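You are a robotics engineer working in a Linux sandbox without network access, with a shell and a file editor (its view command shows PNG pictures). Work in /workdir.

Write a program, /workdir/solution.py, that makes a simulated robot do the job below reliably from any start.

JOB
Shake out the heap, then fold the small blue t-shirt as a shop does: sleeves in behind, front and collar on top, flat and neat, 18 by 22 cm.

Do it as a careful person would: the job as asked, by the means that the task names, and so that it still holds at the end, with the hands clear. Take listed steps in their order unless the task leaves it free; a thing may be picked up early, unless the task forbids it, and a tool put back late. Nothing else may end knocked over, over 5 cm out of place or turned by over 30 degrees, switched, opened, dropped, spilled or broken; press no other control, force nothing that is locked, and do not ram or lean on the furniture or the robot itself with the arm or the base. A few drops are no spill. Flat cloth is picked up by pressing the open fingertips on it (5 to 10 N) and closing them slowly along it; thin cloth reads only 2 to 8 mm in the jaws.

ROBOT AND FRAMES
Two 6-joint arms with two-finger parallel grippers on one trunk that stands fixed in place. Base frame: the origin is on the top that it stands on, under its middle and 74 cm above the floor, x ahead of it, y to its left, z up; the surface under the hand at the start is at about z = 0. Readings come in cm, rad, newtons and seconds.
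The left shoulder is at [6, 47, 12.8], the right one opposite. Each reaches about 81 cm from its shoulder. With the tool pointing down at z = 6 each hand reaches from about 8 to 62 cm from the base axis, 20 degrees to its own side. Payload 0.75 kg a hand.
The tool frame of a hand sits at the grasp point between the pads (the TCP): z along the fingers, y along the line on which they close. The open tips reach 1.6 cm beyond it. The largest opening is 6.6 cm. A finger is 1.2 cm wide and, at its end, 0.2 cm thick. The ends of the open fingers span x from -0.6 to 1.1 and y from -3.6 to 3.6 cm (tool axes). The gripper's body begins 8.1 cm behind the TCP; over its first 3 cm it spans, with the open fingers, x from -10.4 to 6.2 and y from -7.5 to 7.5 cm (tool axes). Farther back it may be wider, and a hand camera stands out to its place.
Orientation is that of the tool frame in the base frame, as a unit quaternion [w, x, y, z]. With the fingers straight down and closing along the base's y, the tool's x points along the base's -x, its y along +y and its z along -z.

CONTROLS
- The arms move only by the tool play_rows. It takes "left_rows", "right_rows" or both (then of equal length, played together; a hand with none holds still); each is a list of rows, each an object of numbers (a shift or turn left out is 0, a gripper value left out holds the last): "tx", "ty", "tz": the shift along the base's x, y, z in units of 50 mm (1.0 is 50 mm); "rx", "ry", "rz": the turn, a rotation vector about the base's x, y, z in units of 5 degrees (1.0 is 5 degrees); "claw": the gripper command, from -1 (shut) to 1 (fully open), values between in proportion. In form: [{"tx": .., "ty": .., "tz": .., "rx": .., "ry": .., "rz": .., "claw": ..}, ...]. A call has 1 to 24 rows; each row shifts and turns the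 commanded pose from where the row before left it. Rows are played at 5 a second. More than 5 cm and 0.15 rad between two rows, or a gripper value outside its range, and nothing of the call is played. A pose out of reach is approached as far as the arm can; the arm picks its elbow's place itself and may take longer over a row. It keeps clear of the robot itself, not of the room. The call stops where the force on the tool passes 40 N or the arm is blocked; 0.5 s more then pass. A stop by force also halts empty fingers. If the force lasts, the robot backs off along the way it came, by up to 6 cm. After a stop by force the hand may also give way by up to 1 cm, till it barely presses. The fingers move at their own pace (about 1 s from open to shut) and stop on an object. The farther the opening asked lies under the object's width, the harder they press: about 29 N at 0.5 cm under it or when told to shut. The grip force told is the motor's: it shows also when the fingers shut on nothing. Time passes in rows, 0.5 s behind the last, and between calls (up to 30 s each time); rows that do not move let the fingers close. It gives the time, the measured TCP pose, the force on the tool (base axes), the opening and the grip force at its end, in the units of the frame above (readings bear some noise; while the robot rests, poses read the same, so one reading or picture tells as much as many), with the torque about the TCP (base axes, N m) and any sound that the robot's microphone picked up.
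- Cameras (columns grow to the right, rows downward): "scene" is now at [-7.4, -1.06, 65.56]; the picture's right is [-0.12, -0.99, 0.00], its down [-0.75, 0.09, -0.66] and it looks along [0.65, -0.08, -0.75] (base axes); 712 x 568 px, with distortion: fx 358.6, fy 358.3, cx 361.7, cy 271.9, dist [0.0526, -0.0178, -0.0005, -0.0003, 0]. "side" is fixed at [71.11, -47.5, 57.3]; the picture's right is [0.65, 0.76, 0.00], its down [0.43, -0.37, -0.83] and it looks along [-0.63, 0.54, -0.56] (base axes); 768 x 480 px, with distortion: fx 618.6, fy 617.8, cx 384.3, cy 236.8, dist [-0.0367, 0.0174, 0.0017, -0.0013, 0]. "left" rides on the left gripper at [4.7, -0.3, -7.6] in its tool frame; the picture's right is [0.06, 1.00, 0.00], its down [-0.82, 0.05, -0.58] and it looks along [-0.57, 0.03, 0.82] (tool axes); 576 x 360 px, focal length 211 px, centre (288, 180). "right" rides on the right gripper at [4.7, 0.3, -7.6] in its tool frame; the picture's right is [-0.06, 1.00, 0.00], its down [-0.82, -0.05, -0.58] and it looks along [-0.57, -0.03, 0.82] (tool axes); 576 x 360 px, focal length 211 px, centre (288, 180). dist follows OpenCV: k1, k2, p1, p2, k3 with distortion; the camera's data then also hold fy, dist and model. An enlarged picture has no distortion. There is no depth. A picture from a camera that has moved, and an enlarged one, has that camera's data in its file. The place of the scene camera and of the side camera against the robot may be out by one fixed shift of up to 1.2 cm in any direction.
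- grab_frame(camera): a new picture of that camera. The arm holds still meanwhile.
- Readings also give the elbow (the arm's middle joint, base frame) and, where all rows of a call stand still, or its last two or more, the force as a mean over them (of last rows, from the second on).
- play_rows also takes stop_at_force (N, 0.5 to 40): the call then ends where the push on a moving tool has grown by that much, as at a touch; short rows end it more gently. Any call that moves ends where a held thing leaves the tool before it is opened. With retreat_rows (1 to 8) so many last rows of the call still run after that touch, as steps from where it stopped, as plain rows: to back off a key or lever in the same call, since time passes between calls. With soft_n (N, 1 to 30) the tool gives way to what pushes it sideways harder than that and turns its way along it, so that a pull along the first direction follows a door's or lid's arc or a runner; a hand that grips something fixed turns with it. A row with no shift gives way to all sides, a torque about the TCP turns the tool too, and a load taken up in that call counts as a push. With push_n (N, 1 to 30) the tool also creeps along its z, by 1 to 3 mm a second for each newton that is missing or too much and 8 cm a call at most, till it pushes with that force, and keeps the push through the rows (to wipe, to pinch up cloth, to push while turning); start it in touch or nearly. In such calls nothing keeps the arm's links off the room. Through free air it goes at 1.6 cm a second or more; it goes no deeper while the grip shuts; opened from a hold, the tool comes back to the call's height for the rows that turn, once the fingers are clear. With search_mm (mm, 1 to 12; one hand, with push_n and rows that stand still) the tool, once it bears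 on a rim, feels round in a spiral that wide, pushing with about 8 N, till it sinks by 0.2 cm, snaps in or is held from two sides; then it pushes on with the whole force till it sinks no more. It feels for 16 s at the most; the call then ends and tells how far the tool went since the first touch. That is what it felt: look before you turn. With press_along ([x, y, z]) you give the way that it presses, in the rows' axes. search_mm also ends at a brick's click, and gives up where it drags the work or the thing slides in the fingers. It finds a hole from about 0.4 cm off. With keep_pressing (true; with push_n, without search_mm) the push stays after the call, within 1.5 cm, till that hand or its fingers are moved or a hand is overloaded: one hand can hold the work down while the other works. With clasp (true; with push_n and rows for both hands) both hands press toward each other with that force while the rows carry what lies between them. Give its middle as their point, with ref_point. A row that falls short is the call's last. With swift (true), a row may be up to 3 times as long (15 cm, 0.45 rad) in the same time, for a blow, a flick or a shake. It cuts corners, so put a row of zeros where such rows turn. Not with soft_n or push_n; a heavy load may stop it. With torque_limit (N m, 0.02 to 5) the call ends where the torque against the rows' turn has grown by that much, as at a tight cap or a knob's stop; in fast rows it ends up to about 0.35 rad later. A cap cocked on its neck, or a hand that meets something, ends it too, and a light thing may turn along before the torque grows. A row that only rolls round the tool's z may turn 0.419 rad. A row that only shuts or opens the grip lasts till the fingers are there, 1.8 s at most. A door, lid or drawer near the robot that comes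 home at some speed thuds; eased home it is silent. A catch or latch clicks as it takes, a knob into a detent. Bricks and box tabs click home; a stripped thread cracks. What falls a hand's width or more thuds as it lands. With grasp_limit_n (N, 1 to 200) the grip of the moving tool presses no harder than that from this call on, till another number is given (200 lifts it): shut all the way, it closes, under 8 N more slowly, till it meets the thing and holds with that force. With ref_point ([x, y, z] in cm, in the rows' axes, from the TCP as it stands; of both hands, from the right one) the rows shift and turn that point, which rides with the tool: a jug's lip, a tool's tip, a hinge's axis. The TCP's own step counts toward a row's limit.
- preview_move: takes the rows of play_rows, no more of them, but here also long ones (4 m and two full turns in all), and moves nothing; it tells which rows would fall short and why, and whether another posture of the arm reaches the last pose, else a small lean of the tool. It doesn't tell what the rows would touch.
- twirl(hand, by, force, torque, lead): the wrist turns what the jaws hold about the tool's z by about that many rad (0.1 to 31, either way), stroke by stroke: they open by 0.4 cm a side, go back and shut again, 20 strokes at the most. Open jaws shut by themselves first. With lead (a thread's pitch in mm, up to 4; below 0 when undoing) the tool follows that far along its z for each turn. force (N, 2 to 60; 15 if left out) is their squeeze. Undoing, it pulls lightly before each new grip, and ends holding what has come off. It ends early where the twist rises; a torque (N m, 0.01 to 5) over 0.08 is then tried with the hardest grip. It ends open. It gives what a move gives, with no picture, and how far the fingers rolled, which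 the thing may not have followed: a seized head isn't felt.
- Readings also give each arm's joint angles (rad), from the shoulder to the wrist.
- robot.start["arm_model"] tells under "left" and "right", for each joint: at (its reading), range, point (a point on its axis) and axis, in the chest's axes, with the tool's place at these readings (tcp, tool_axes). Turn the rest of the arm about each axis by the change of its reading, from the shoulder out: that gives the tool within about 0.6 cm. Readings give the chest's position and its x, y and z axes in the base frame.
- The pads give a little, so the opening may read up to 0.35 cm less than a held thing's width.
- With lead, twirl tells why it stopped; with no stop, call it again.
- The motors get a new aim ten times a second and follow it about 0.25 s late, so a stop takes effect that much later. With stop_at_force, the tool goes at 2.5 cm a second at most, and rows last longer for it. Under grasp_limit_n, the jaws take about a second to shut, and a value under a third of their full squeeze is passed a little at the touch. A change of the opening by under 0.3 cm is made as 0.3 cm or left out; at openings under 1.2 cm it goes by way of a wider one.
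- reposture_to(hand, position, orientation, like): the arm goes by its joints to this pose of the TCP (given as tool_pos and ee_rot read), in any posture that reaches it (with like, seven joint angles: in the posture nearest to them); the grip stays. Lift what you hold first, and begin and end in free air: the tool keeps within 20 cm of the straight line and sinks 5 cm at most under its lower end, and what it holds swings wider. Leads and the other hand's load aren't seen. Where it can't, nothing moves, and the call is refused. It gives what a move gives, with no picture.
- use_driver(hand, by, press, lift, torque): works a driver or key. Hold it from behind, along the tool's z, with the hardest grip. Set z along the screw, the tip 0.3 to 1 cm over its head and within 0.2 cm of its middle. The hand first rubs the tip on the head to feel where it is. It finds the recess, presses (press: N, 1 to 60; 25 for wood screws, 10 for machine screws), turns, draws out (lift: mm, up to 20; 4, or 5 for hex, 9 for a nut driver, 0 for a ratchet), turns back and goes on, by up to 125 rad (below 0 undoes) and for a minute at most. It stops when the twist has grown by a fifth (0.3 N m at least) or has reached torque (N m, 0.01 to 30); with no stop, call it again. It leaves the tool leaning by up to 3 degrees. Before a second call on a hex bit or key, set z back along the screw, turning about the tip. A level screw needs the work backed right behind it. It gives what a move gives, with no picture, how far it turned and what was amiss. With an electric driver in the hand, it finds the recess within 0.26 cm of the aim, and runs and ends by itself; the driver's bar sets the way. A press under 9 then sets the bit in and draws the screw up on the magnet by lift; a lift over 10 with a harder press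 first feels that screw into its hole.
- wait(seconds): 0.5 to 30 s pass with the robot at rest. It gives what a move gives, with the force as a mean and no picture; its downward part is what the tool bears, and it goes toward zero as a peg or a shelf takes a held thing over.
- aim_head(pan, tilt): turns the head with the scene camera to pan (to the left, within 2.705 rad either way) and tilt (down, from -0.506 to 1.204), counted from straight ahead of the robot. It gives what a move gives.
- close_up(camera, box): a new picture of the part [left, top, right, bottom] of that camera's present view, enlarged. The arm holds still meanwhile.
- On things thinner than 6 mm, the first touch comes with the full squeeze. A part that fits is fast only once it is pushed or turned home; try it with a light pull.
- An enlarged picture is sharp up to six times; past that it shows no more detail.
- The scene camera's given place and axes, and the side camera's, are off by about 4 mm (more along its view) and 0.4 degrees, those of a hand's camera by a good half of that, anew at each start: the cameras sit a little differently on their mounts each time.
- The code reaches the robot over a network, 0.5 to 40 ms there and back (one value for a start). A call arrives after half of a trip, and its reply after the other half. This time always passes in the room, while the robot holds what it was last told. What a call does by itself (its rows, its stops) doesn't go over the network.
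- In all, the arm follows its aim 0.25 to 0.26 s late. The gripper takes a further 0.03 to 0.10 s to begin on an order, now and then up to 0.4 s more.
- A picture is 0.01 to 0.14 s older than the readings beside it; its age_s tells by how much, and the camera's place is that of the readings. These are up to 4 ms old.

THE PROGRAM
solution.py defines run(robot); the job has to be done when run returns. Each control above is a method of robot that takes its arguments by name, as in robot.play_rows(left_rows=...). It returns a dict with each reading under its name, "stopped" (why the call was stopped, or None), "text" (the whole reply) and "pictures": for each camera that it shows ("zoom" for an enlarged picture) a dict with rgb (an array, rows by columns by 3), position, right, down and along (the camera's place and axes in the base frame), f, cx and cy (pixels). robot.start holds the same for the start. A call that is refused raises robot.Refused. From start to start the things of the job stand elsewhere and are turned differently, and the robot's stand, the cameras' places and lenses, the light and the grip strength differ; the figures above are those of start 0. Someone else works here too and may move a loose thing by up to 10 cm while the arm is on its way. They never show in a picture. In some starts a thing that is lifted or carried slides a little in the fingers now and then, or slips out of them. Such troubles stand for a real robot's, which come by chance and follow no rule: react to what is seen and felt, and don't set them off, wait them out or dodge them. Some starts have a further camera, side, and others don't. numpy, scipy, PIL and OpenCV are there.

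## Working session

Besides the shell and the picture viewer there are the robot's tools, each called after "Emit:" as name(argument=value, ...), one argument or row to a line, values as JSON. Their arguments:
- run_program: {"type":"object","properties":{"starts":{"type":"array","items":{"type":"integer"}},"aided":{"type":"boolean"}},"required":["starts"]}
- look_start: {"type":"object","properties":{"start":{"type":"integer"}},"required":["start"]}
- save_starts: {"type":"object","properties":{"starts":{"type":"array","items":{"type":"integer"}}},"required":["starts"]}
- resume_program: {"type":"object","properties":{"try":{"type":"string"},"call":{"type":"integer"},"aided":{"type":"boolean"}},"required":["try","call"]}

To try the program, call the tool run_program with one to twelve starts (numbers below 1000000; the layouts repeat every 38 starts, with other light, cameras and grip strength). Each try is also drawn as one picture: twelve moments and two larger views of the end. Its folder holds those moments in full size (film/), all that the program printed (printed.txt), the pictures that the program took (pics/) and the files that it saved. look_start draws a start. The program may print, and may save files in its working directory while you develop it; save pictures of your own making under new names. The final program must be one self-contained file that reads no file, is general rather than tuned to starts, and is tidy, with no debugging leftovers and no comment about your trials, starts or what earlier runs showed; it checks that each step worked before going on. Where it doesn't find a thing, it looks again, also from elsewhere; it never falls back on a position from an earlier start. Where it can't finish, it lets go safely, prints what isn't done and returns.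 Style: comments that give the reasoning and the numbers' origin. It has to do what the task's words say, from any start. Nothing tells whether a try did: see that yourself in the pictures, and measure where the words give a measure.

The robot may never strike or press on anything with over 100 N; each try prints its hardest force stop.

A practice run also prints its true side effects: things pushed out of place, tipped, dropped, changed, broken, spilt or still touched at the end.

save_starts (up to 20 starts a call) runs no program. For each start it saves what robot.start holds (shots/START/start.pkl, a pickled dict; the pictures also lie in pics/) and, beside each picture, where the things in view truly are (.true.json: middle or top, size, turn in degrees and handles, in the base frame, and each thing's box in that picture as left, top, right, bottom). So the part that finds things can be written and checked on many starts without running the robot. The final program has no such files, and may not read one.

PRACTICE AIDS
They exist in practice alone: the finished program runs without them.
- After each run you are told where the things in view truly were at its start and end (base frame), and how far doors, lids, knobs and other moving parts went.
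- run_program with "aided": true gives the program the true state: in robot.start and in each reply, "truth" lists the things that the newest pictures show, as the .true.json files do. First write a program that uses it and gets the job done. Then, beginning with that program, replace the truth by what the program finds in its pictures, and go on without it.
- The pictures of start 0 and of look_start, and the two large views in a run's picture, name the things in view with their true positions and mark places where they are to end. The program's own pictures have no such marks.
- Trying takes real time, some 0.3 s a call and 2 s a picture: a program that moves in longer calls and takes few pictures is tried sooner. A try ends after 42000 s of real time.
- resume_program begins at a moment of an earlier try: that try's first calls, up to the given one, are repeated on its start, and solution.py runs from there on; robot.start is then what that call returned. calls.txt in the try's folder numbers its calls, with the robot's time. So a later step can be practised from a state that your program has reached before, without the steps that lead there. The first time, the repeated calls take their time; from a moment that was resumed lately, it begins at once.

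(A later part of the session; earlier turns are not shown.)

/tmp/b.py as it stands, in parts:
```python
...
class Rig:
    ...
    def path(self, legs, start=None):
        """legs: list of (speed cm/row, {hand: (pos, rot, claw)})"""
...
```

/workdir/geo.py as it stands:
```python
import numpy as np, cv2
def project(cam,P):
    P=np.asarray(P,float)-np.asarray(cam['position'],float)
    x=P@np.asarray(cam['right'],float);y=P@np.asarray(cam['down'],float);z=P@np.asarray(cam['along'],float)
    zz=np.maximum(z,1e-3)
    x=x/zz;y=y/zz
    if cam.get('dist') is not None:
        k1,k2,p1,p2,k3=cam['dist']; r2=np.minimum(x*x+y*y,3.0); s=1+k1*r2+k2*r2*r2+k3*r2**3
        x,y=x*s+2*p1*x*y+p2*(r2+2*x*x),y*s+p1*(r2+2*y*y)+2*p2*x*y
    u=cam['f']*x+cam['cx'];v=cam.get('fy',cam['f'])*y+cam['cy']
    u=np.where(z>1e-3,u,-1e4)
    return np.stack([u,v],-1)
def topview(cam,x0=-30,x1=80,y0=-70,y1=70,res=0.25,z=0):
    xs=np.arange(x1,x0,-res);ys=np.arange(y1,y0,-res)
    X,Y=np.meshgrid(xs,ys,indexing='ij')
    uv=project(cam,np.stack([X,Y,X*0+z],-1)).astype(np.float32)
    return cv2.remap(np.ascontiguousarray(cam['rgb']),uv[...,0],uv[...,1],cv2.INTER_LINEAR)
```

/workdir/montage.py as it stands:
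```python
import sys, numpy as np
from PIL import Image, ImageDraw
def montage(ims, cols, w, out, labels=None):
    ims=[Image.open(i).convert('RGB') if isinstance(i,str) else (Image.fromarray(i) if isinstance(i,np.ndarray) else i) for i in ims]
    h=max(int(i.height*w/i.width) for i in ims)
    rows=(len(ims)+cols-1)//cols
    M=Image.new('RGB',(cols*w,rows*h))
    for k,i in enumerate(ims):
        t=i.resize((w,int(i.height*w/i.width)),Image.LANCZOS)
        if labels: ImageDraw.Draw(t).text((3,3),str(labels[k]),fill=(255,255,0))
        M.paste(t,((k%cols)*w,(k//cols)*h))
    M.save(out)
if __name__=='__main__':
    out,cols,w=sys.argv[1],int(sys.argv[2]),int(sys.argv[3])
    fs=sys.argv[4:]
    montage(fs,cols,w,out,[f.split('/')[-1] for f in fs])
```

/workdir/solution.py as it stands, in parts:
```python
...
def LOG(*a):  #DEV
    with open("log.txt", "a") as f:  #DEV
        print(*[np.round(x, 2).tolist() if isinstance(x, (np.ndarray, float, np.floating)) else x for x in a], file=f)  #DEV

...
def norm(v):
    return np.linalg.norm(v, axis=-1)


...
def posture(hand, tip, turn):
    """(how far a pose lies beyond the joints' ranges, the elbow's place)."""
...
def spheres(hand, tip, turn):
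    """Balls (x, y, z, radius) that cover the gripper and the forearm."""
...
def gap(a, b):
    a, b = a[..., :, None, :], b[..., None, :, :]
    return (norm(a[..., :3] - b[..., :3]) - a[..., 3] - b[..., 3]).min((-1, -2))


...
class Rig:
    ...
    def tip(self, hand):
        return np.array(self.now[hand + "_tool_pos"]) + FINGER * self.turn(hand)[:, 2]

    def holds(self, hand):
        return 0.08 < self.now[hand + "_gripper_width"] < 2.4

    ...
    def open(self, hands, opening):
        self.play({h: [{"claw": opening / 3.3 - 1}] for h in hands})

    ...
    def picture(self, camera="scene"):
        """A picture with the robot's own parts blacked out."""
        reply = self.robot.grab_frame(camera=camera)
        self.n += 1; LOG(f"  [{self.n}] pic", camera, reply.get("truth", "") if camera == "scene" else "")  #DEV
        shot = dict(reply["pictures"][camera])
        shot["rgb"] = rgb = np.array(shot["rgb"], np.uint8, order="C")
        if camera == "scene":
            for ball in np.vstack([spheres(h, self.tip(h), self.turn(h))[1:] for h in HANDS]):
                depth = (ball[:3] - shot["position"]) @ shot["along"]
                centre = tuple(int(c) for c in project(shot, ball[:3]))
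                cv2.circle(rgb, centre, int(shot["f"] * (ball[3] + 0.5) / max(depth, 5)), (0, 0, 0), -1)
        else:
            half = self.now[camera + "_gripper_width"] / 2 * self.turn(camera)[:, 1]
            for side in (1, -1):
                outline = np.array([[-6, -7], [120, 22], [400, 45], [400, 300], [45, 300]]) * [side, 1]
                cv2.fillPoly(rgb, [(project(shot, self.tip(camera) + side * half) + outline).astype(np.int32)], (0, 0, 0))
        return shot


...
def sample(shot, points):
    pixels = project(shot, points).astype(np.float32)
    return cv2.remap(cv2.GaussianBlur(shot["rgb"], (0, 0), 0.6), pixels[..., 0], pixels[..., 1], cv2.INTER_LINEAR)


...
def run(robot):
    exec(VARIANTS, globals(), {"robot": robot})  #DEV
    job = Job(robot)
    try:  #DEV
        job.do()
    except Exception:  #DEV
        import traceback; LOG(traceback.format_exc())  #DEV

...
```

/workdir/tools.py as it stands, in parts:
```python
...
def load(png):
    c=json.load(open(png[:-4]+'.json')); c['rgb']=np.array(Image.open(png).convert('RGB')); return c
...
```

View /workdir/v/a.png

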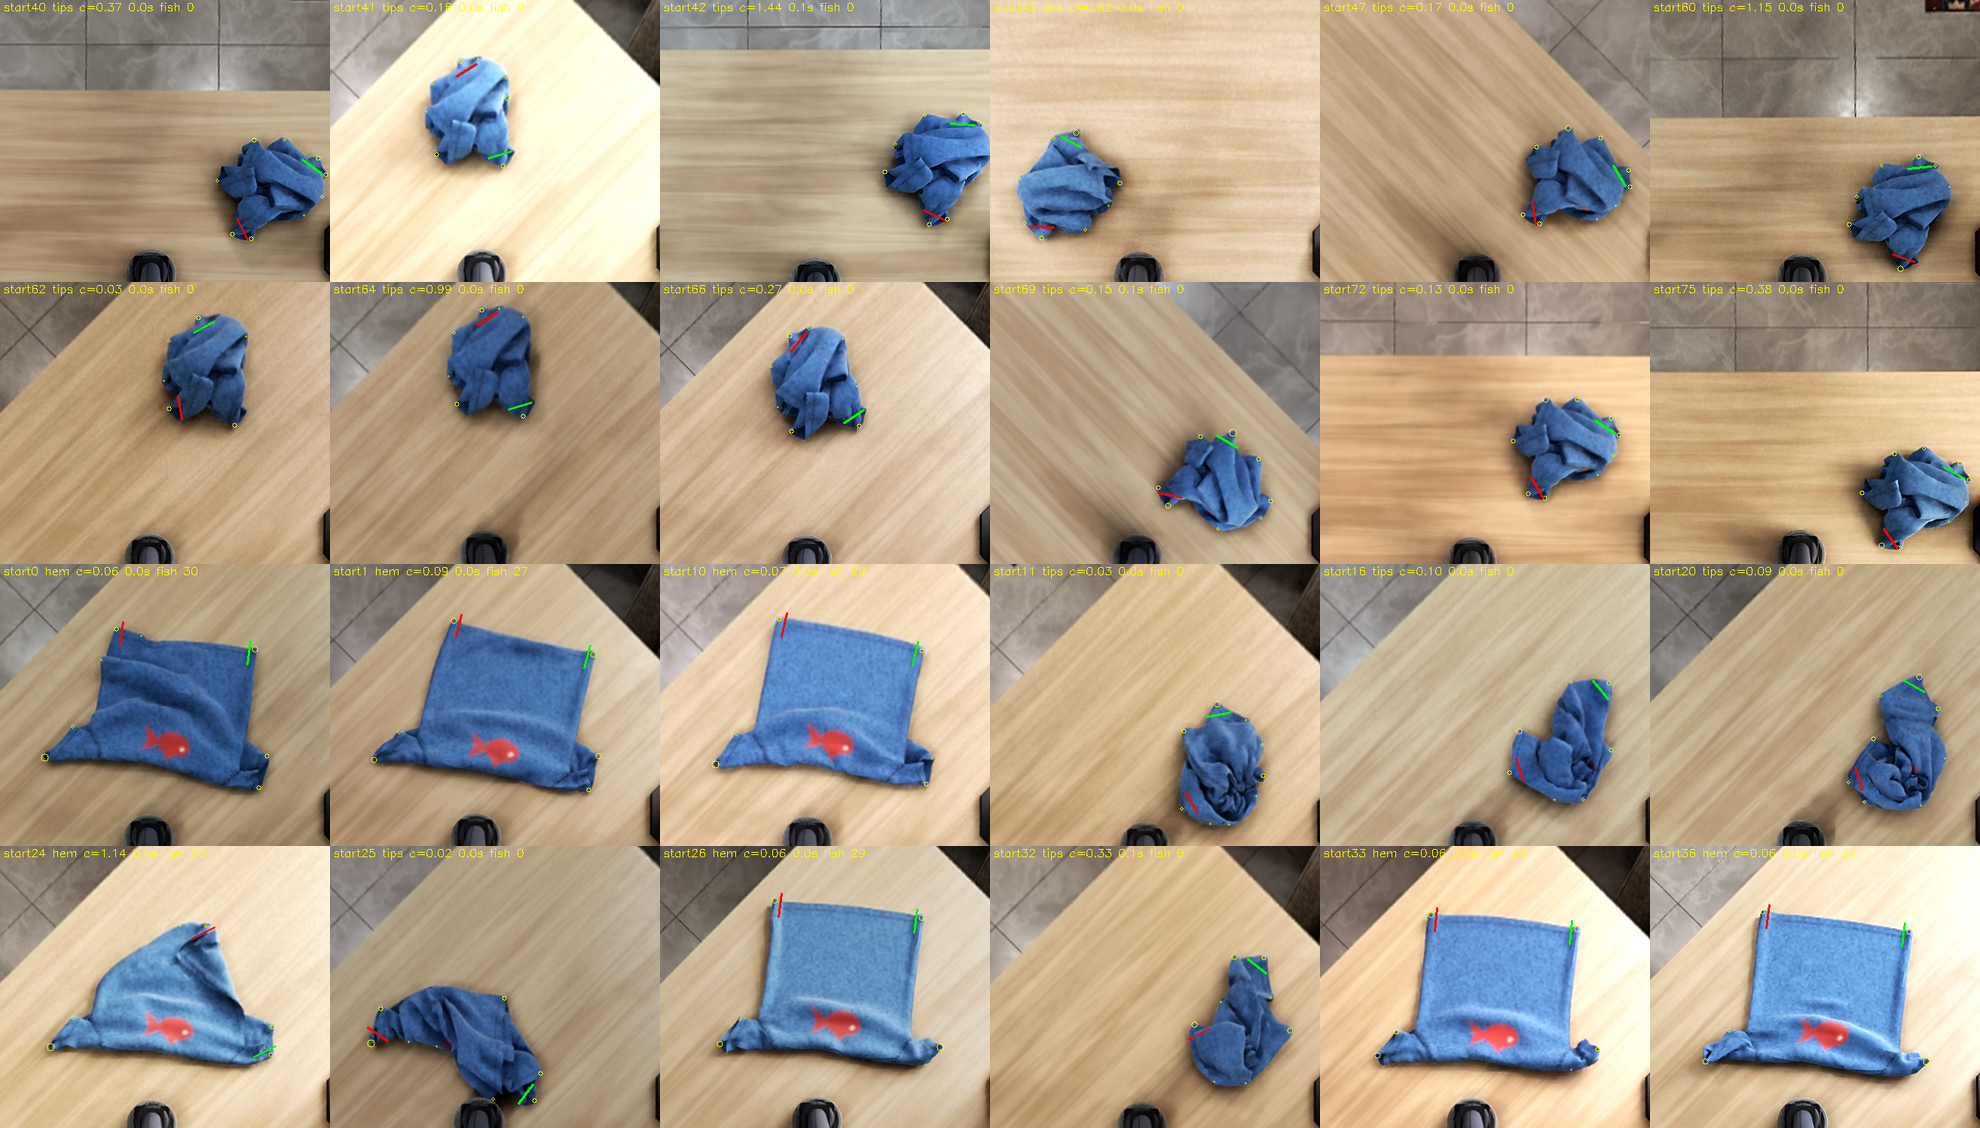

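```bash
cd /workdir; cat > fake.py <<'E'
"""kinematic stand-in: replays recorded pictures; checks row limits, reach and clearances.
usage: fake.py FIRST_SCENE_PNG [later scene pngs ...]  (the world advances at each release)"""
import pickle, json, sys, os, numpy as np, cv2
from scipy.spatial.transform import Rotation as Rot
sys.path.insert(0,'/workdir')
import solution as S
from tools import load
class Fake:
    class Refused(Exception): pass
    def __init__(s,worlds,hang):
        s.start=pickle.load(open(f'/workdir/shots/0/start.pkl','rb'))
        s.r={k:v for k,v in s.start.items() if k not in('pictures','truth')}; s.r['text']='t: 0'
        s.worlds=[load(w) for w in worlds]; s.k=0; s.hang=[load(h) for h in hang]; s.nh=0
    def pose(s,h):
        R=Rot.from_quat(np.roll(s.r[h+'_ee_rot'],-1)).as_matrix(); return np.array(s.r[h+'_tool_pos'])+1.6*R[:,2],R
    def play_rows(s,left_rows=None,right_rows=None,swift=False,**k):
        rows={h:r for h,r in(('left',left_rows),('right',right_rows)) if r}; n=len(next(iter(rows.values())))
        assert all(len(r)==n<=24 for r in rows.values())
        worst=[0,99,99,99]; opened=False
        for i in range(n):
            for h in rows:
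                w=rows[h][i]; p=np.array(s.r[h+'_tool_pos']);R=Rot.from_quat(np.roll(s.r[h+'_ee_rot'],-1))
                d=np.array([w.get(a,0) for a in('tx','ty','tz')])*5; v=np.radians(np.array([w.get(a,0) for a in('rx','ry','rz')])*5)
                f=3 if swift else 1
                assert np.linalg.norm(d)<=5*f and np.linalg.norm(v)<=.15*f,(d,v)
                if 'claw' in w:
                    assert -1<=w['claw']<=1
                    opened|=s.r[h+'_gripper_width']<1 and w['claw']>-.9
                    s.r[h+'_gripper_width']=max(0.4,(w['claw']+1)*3.3)
                s.r[h+'_tool_pos']=(p+d).tolist(); s.r[h+'_ee_rot']=np.roll((Rot.from_rotvec(v)*R).as_quat(),1).tolist()
            B={h:S.spheres(h,*s.pose(h)) for h in S.HANDS}
            worst=[max(worst[0],*[S.posture(h,*s.pose(h))[0] for h in B]),min(worst[1],S.gap(B['left'],B['right'])),min(worst[2],*[S.gap(b,S.FIXTURES) for b in B.values()]),min(worst[3],*[(b[2:,2]-b[2:,3]).min() for b in B.values()])]
        if worst[0]>0.01 or min(worst[1:])<0.8: S.LOG('   !! strain %.2f arms %.1f post %.1f table %.1f'%tuple(worst))
        if opened: s.k=min(s.k+1,len(s.worlds)-1)
        s.r['t']=round(s.r['t']+.5+.2*n,1)
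        return dict(s.r)
    def aim_head(s,**k): s.r['t']+=1; return dict(s.r)
    def wait(s,seconds): s.r['t']+=seconds; return dict(s.r)
    def grab_frame(s,camera):
        W=s.worlds[s.k]
        if camera=='scene':
            if s.pose('left')[0][2]>35: s.nh+=1; return {'pictures':{camera:s.hang[min(s.nh,len(s.hang))-1]}}
            return {'pictures':{camera:W}}
        tip,R=s.pose(camera); g=1 if camera=='left' else -1
        c=dict(position=tip+R@[4.7,-.3*g,-9.2],right=R@[.06*g,1,0],down=R@[-.82,.05*g,-.58],along=R@[-.57,.03*g,.82],f=211,cx=288,cy=180)
        u,v=np.meshgrid(np.arange(576)-288,np.arange(360)-180); d=c['along']+u[...,None]/211*c['right']+v[...,None]/211*c['down']
        P=c['position']+d*((0.5-c['position'][2])/np.minimum(d[...,2],-1e-3))[...,None]
        c['rgb']=S.sample(W,P+[0.6,-0.4,0]); return {'pictures':{camera:c}}
    def close_up(s,camera,box): return {}
if __name__=='__main__':
    a=sys.argv[1:]; i=a.index('--') ; f=Fake(a[:i],a[i+1:]); os.chdir('/tmp')
    if os.path.exists('log.txt'): os.remove('log.txt')
    S.run(f)
E
P=runs/007_start26/pics; time python3 fake.py $P/003_scene.png $P/020_scene.png $P/034_scene.png $P/048_scene.png $P/062_scene.png $P/076_scene.png -- $P/030_scene.png; grep -v -E "^  (to|\[[0-9]+\] pic)" /tmp/log.txt | sed -E 's/ F\[[^]]*\]//g; s/ g[0-9.]+//g; s/stop=None//' | cut -c1-200
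```

```text
V {'limit': 0, 'fling': 1, 'lean': 0.7, 'arc': 0.7, 'over': 0.85, 'diag': 0.8, 'endlean': 0.2, 'tmax': 130, 'rounds': 6}
  [1] t=2.3 rows=9  L [27.0, 35.0, 19.0] w6.6 R [27.0, -35.0, 19.0] w6.6
table [(np.float64(0.0), 85.0), (np.float64(45.0), np.float64(44.7)), (np.float64(-45.0), np.float64(61.5))] place [10.5, -4.0, 0.0] 0.0 9.08
look area 299.32 fish 0.0
== tips
pinch {'left': [34.0, 2.0], 'right': [48.9, -8.9]} cost 0.09
  turns {'left': [0.0, -0.0, -75.0], 'right': [0.0, -0.0, 124.0]}
  [6] t=6.8 rows=15  L [34.0, 2.0, 8.0] w5.6 R [48.9, -8.9, 8.0] w5.6
tip left [34.0, 1.98, 0.0] -> [32.8, 4.8, 0.0] 0.16
tip right [48.92, -8.89, 0.0] -> [49.6, -10.6, 0.0] 0.08
  [10] t=8.3 rows=5  L [33.5, 2.6, 5.0] w5.6 R [48.9, -8.4, 5.0] w5.6
  [11] t=9.4 rows=3  L [33.5, 2.6, 0.7] w5.6 R [48.9, -8.4, 0.7] w5.6
  [14] t=10.9 rows=5  L [33.5, 2.6, 0.7] w0.4 R [48.9, -8.4, 0.7] w0.4
  [15] t=11.8 rows=2  L [33.5, 2.6, 2.2] w0.4 R [48.9, -8.4, 2.2] w0.4
  [16] t=14.9 rows=13  L [30.5, 5.5, 47.0] w0.4 R [30.5, -13.5, 47.0] w0.4
  [17] t=16.4 rows=5  L [30.5, 5.5, 47.0] w0.4 R [30.5, -13.5, 47.0] w0.4
hang span 18.91 sag -1.2 length 33.4 fish 22.52 taut 18.91
  [19] t=17.9 rows=5  L [47.9, 5.5, 38.4] w0.4 R [47.9, -13.5, 38.4] w0.4
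  [20] t=20.6 rows=11  L [10.5, 5.5, 1.3] w0.4 R [10.5, -13.5, 1.3] w0.4
  [22] t=21.3 rows=1  L [10.5, 5.5, 1.3] w3.0 R [10.5, -13.5, 1.3] w3.0
  [23] t=22.6 rows=4  L [7.4, 7.7, 6.8] w3.0 R [6.9, -13.5, 7.4] w3.0
  [24] t=27.9 rows=25  L [26.0, 33.6, 18.5] w3.0 R [26.0, -33.9, 18.5] w3.0
  [25] t=28.6 rows=25  L [27.0, 35.0, 19.0] w3.0 R [27.0, -35.0, 19.0] w3.0
look area 1058.08 fish 29.32
== hem
pinch {'left': [47.4, 6.5], 'right': [44.0, -22.3]} cost 0.06
  turns {'left': [0.0, -0.0, -97.0], 'right': [0.0, -0.0, 83.0]}
  [28] t=31.3 rows=11  L [47.4, 6.5, 3.5] w4.4 R [44.0, -22.3, 3.5] w4.4
realign left [47.37, 6.51, 0.0] [-0.2, 0.4, 0.0] 0.94
realign right [44.04, -22.3, 0.0] [-0.4, 0.0, 0.0] 0.94
  [32] t=32.4 rows=3  L [47.2, 6.9, 0.7] w4.4 R [43.6, -22.3, 0.7] w4.4
  [35] t=33.9 rows=5  L [47.2, 6.9, 0.7] w0.4 R [43.6, -22.3, 0.7] w0.4
  [36] t=34.8 rows=2  L [47.2, 6.9, 2.2] w0.4 R [43.6, -22.3, 2.2] w0.4
  [37] t=37.5 rows=11  L [30.5, 10.7, 47.0] w0.4 R [30.5, -18.7, 47.0] w0.4
  [38] t=39.0 rows=5  L [30.5, 10.7, 47.0] w0.4 R [30.5, -18.7, 47.0] w0.4
hang span 29.43 sag -1.2 length 33.4 fish 22.52 taut 29.43
  [40] t=42.3 rows=14  L [10.5, 10.7, 1.3] w0.4 R [10.5, -18.7, 1.3] w0.4
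  [42] t=43.0 rows=1  L [10.5, 10.7, 1.3] w3.0 R [10.5, -18.7, 1.3] w3.0
  [43] t=44.3 rows=4  L [7.5, 11.9, 7.5] w3.0 R [6.9, -18.7, 7.4] w3.0
  [44] t=47.2 rows=12  L [27.0, 35.0, 19.0] w3.0 R [27.0, -35.0, 19.0] w3.0
look area 1385.12 fish 0.0
ready? [10.55, -1.62, 0.0] -5.16 width 31.16 length 42.86 body 1.0
== fold
pinch {'right': [14.0, 12.6], 'left': [42.7, 16.8]} cost 0.28
  turns {'right': [5.0, -11.0, 25.0], 'left': [0.0, -0.0, -5.0]}
  [47] t=51.3 rows=18  R [14.0, 12.6, 3.5] w4.2 L [42.7, 16.8, 3.5] w4.2
realign right [14.01, 12.57, 0.0] [-0.6, 0.6, 0.0] 0.94
realign left [42.68, 16.84, 0.0] [-0.6, 0.4, 0.0] 0.94
  [51] t=52.4 rows=3  R [13.4, 13.2, 0.7] w4.2 L [42.1, 17.2, 0.7] w4.2
  [54] t=53.9 rows=5  R [13.4, 13.2, 0.7] w0.4 L [42.1, 17.2, 0.7] w0.4
  [55] t=54.8 rows=2  R [13.4, 13.2, 2.2] w0.4 L [42.1, 17.2, 2.2] w0.4
  [56] t=57.3 rows=10  L [40.3, -2.6, 2.6] w0.4 R [12.8, 6.9, 1.8] w0.4
fold [11.87, 0.33] other [-15.73, 0.03] goal 24.58 spare 3.48 11.91
  [58] t=58.8 rows=5  L [39.8, -7.6, 2.6] w0.4 R [12.4, 1.9, 1.8] w0.4
fold [15.42, 0.02] other [-15.73, 0.03] goal 24.58 spare 6.55 6.23
  [60] t=60.3 rows=5  L [39.4, -12.6, 2.6] w0.4 R [11.9, -3.1, 1.8] w0.4
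fold [15.44, 0.02] other [-15.74, 0.03] goal 24.58 spare 6.57 6.13
  [62] t=61.8 rows=5  L [38.9, -17.6, 2.6] w0.4 R [11.5, -8.0, 1.8] w0.4
  [63] t=62.5 rows=1  L [38.9, -17.6, 2.6] w3.0 R [11.5, -8.0, 1.8] w3.0
  [64] t=63.6 rows=3  L [37.9, -15.2, 8.6] w3.0 R [11.5, -8.0, 8.8] w3.0
  [65] t=66.7 rows=13  L [27.0, 35.0, 19.0] w3.0 R [27.0, -35.0, 19.0] w3.0
look area 859.84 fish 0.0
side done: width 20.04 goal 24.58 length 44.07 lines [10.08, -0.0] [-9.8, -0.02]
pinch {'left': [11.4, -14.4], 'right': [45.7, -18.2]} cost 0.33
  turns {'left': [-9.0, -13.0, -34.0], 'right': [0.0, -0.0, -4.0]}
  [68] t=70.0 rows=14  L [11.4, -14.4, 3.5] w4.2 R [45.7, -18.2, 3.5] w4.2
realign left [11.35, -14.4, 0.0] [-0.4, 0.2, 0.0] 0.94
realign right [45.69, -18.18, 0.0] [-0.2, 0.0, 0.0] 0.94
  [72] t=71.1 rows=3  L [11.0, -14.2, 0.7] w4.2 R [45.5, -18.2, 0.7] w4.2
  [75] t=72.6 rows=5  L [11.0, -14.2, 0.7] w0.4 R [45.5, -18.2, 0.7] w0.4
  [76] t=73.5 rows=2  L [11.0, -14.2, 2.2] w0.4 R [45.5, -18.2, 2.2] w0.4
  [77] t=74.4 rows=2  L [10.8, -16.4, 1.8] w0.4 R [45.6, -17.2, 2.6] w0.4
fold [-7.7, -0.11] other [10.17, -0.01] goal 18.0 spare 0.06 3.51
  [79] t=75.7 rows=4  L [10.8, -16.3, 1.8] w0.4 R [45.9, -12.2, 2.6] w0.4
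fold [-7.7, -0.11] other [10.18, -0.01] goal 18.0 spare 0.07 3.5
  [81] t=77.0 rows=4  L [10.8, -16.1, 1.8] w0.4 R [46.2, -7.2, 2.6] w0.4
fold [-7.7, -0.11] other [10.19, -0.01] goal 18.0 spare 0.07 3.5
  [83] t=78.3 rows=4  L [10.8, -16.0, 1.8] w0.4 R [46.5, -2.2, 2.6] w0.4
  [84] t=79.0 rows=1  L [10.8, -16.0, 1.8] w3.0 R [46.5, -2.2, 2.6] w3.0
  [85] t=80.1 rows=3  L [10.8, -14.8, 8.6] w3.0 R [46.2, -2.6, 9.6] w3.0
  [86] t=83.2 rows=13  L [27.0, 35.0, 19.0] w3.0 R [27.0, -35.0, 19.0] w3.0
look area 581.8 fish 0.0
side done: width 13.05 goal 18.0 length 44.13 lines [6.16, 0.03] [-6.26, -0.02]
pinch {'left': [50.3, 0.5], 'right': [47.9, -11.1]} cost 0.49
  turns {'left': [-14.0, -14.0, -45.0], 'right': [11.0, -21.0, 28.0]}
  [89] t=86.1 rows=12  L [50.3, 0.5, 3.5] w4.8 R [47.9, -11.1, 3.5] w4.8
realign left [50.28, 0.53, 0.0] [-0.2, 0.4, 0.0] 0.94
realign right [47.92, -11.07, 0.0] [0.0, 0.2, 0.0] 0.94
  [93] t=87.2 rows=3  L [50.1, 0.9, 0.7] w4.8 R [47.9, -10.9, 0.7] w4.8
  [96] t=88.7 rows=5  L [50.1, 0.9, 0.7] w0.4 R [47.9, -10.9, 0.7] w0.4
  [97] t=89.6 rows=2  L [50.1, 0.9, 2.2] w0.4 R [47.9, -10.9, 2.2] w0.4
  [98] t=93.3 rows=16  L [11.3, 1.9, 2.7] w0.4 R [11.1, -10.6, 2.7] w0.4
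  [100] t=94.0 rows=1  L [11.3, 1.9, 2.7] w3.0 R [11.1, -10.6, 2.7] w3.0
  [101] t=95.1 rows=3  L [10.5, 3.8, 9.1] w3.0 R [9.0, -11.3, 9.0] w3.0
  [102] t=97.4 rows=9  L [27.0, 35.0, 19.0] w3.0 R [27.0, -35.0, 19.0] w3.0
look area 361.84 fish 0.0
RESULT 19.67 23.23 fill 0.77 fish 0.0
real	0m3.464s
user	0m3.400s
sys	0m0.355s
```

```bash
cd /workdir && ls && wc -l src/main.py && cat src/variants.py && cat build.py
```

```text
build.py
fake.py
geo.py
montage.py
pics
runs
shots
solution.py
src
start0
t_table.py
t_tips.py
tabs.pkl
tools.py
v
864 src/main.py
rng = np.random.default_rng(int(np.asarray(robot.start["pictures"]["scene"]["rgb"], np.int64).sum()) % 100000)
V.update(limit=int(rng.integers(2)), fling=int(rng.integers(3) > 0), lean=float(rng.choice([0.3, 0.7])), arc=float(rng.choice([0.4, 0.7])),
         over=float(rng.choice([0.55, 0.85])), diag=float(rng.choice([0, 0.8])), endlean=float(rng.choice([0.2, 0.7])), tmax=130, rounds=6)
LOG("V", V)
"""build.py [final]: src/main.py (+ src/variants.py) -> solution.py"""
import sys
s=open('/workdir/src/main.py').read()
if len(sys.argv)>1:
    s=''.join(l for l in s.splitlines(True) if not l.rstrip().endswith('#DEV'))
else:
    s+='\nVARIANTS = '+repr(open('/workdir/src/variants.py').read())+'\n'
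open('/workdir/solution.py','w').write(s)
```

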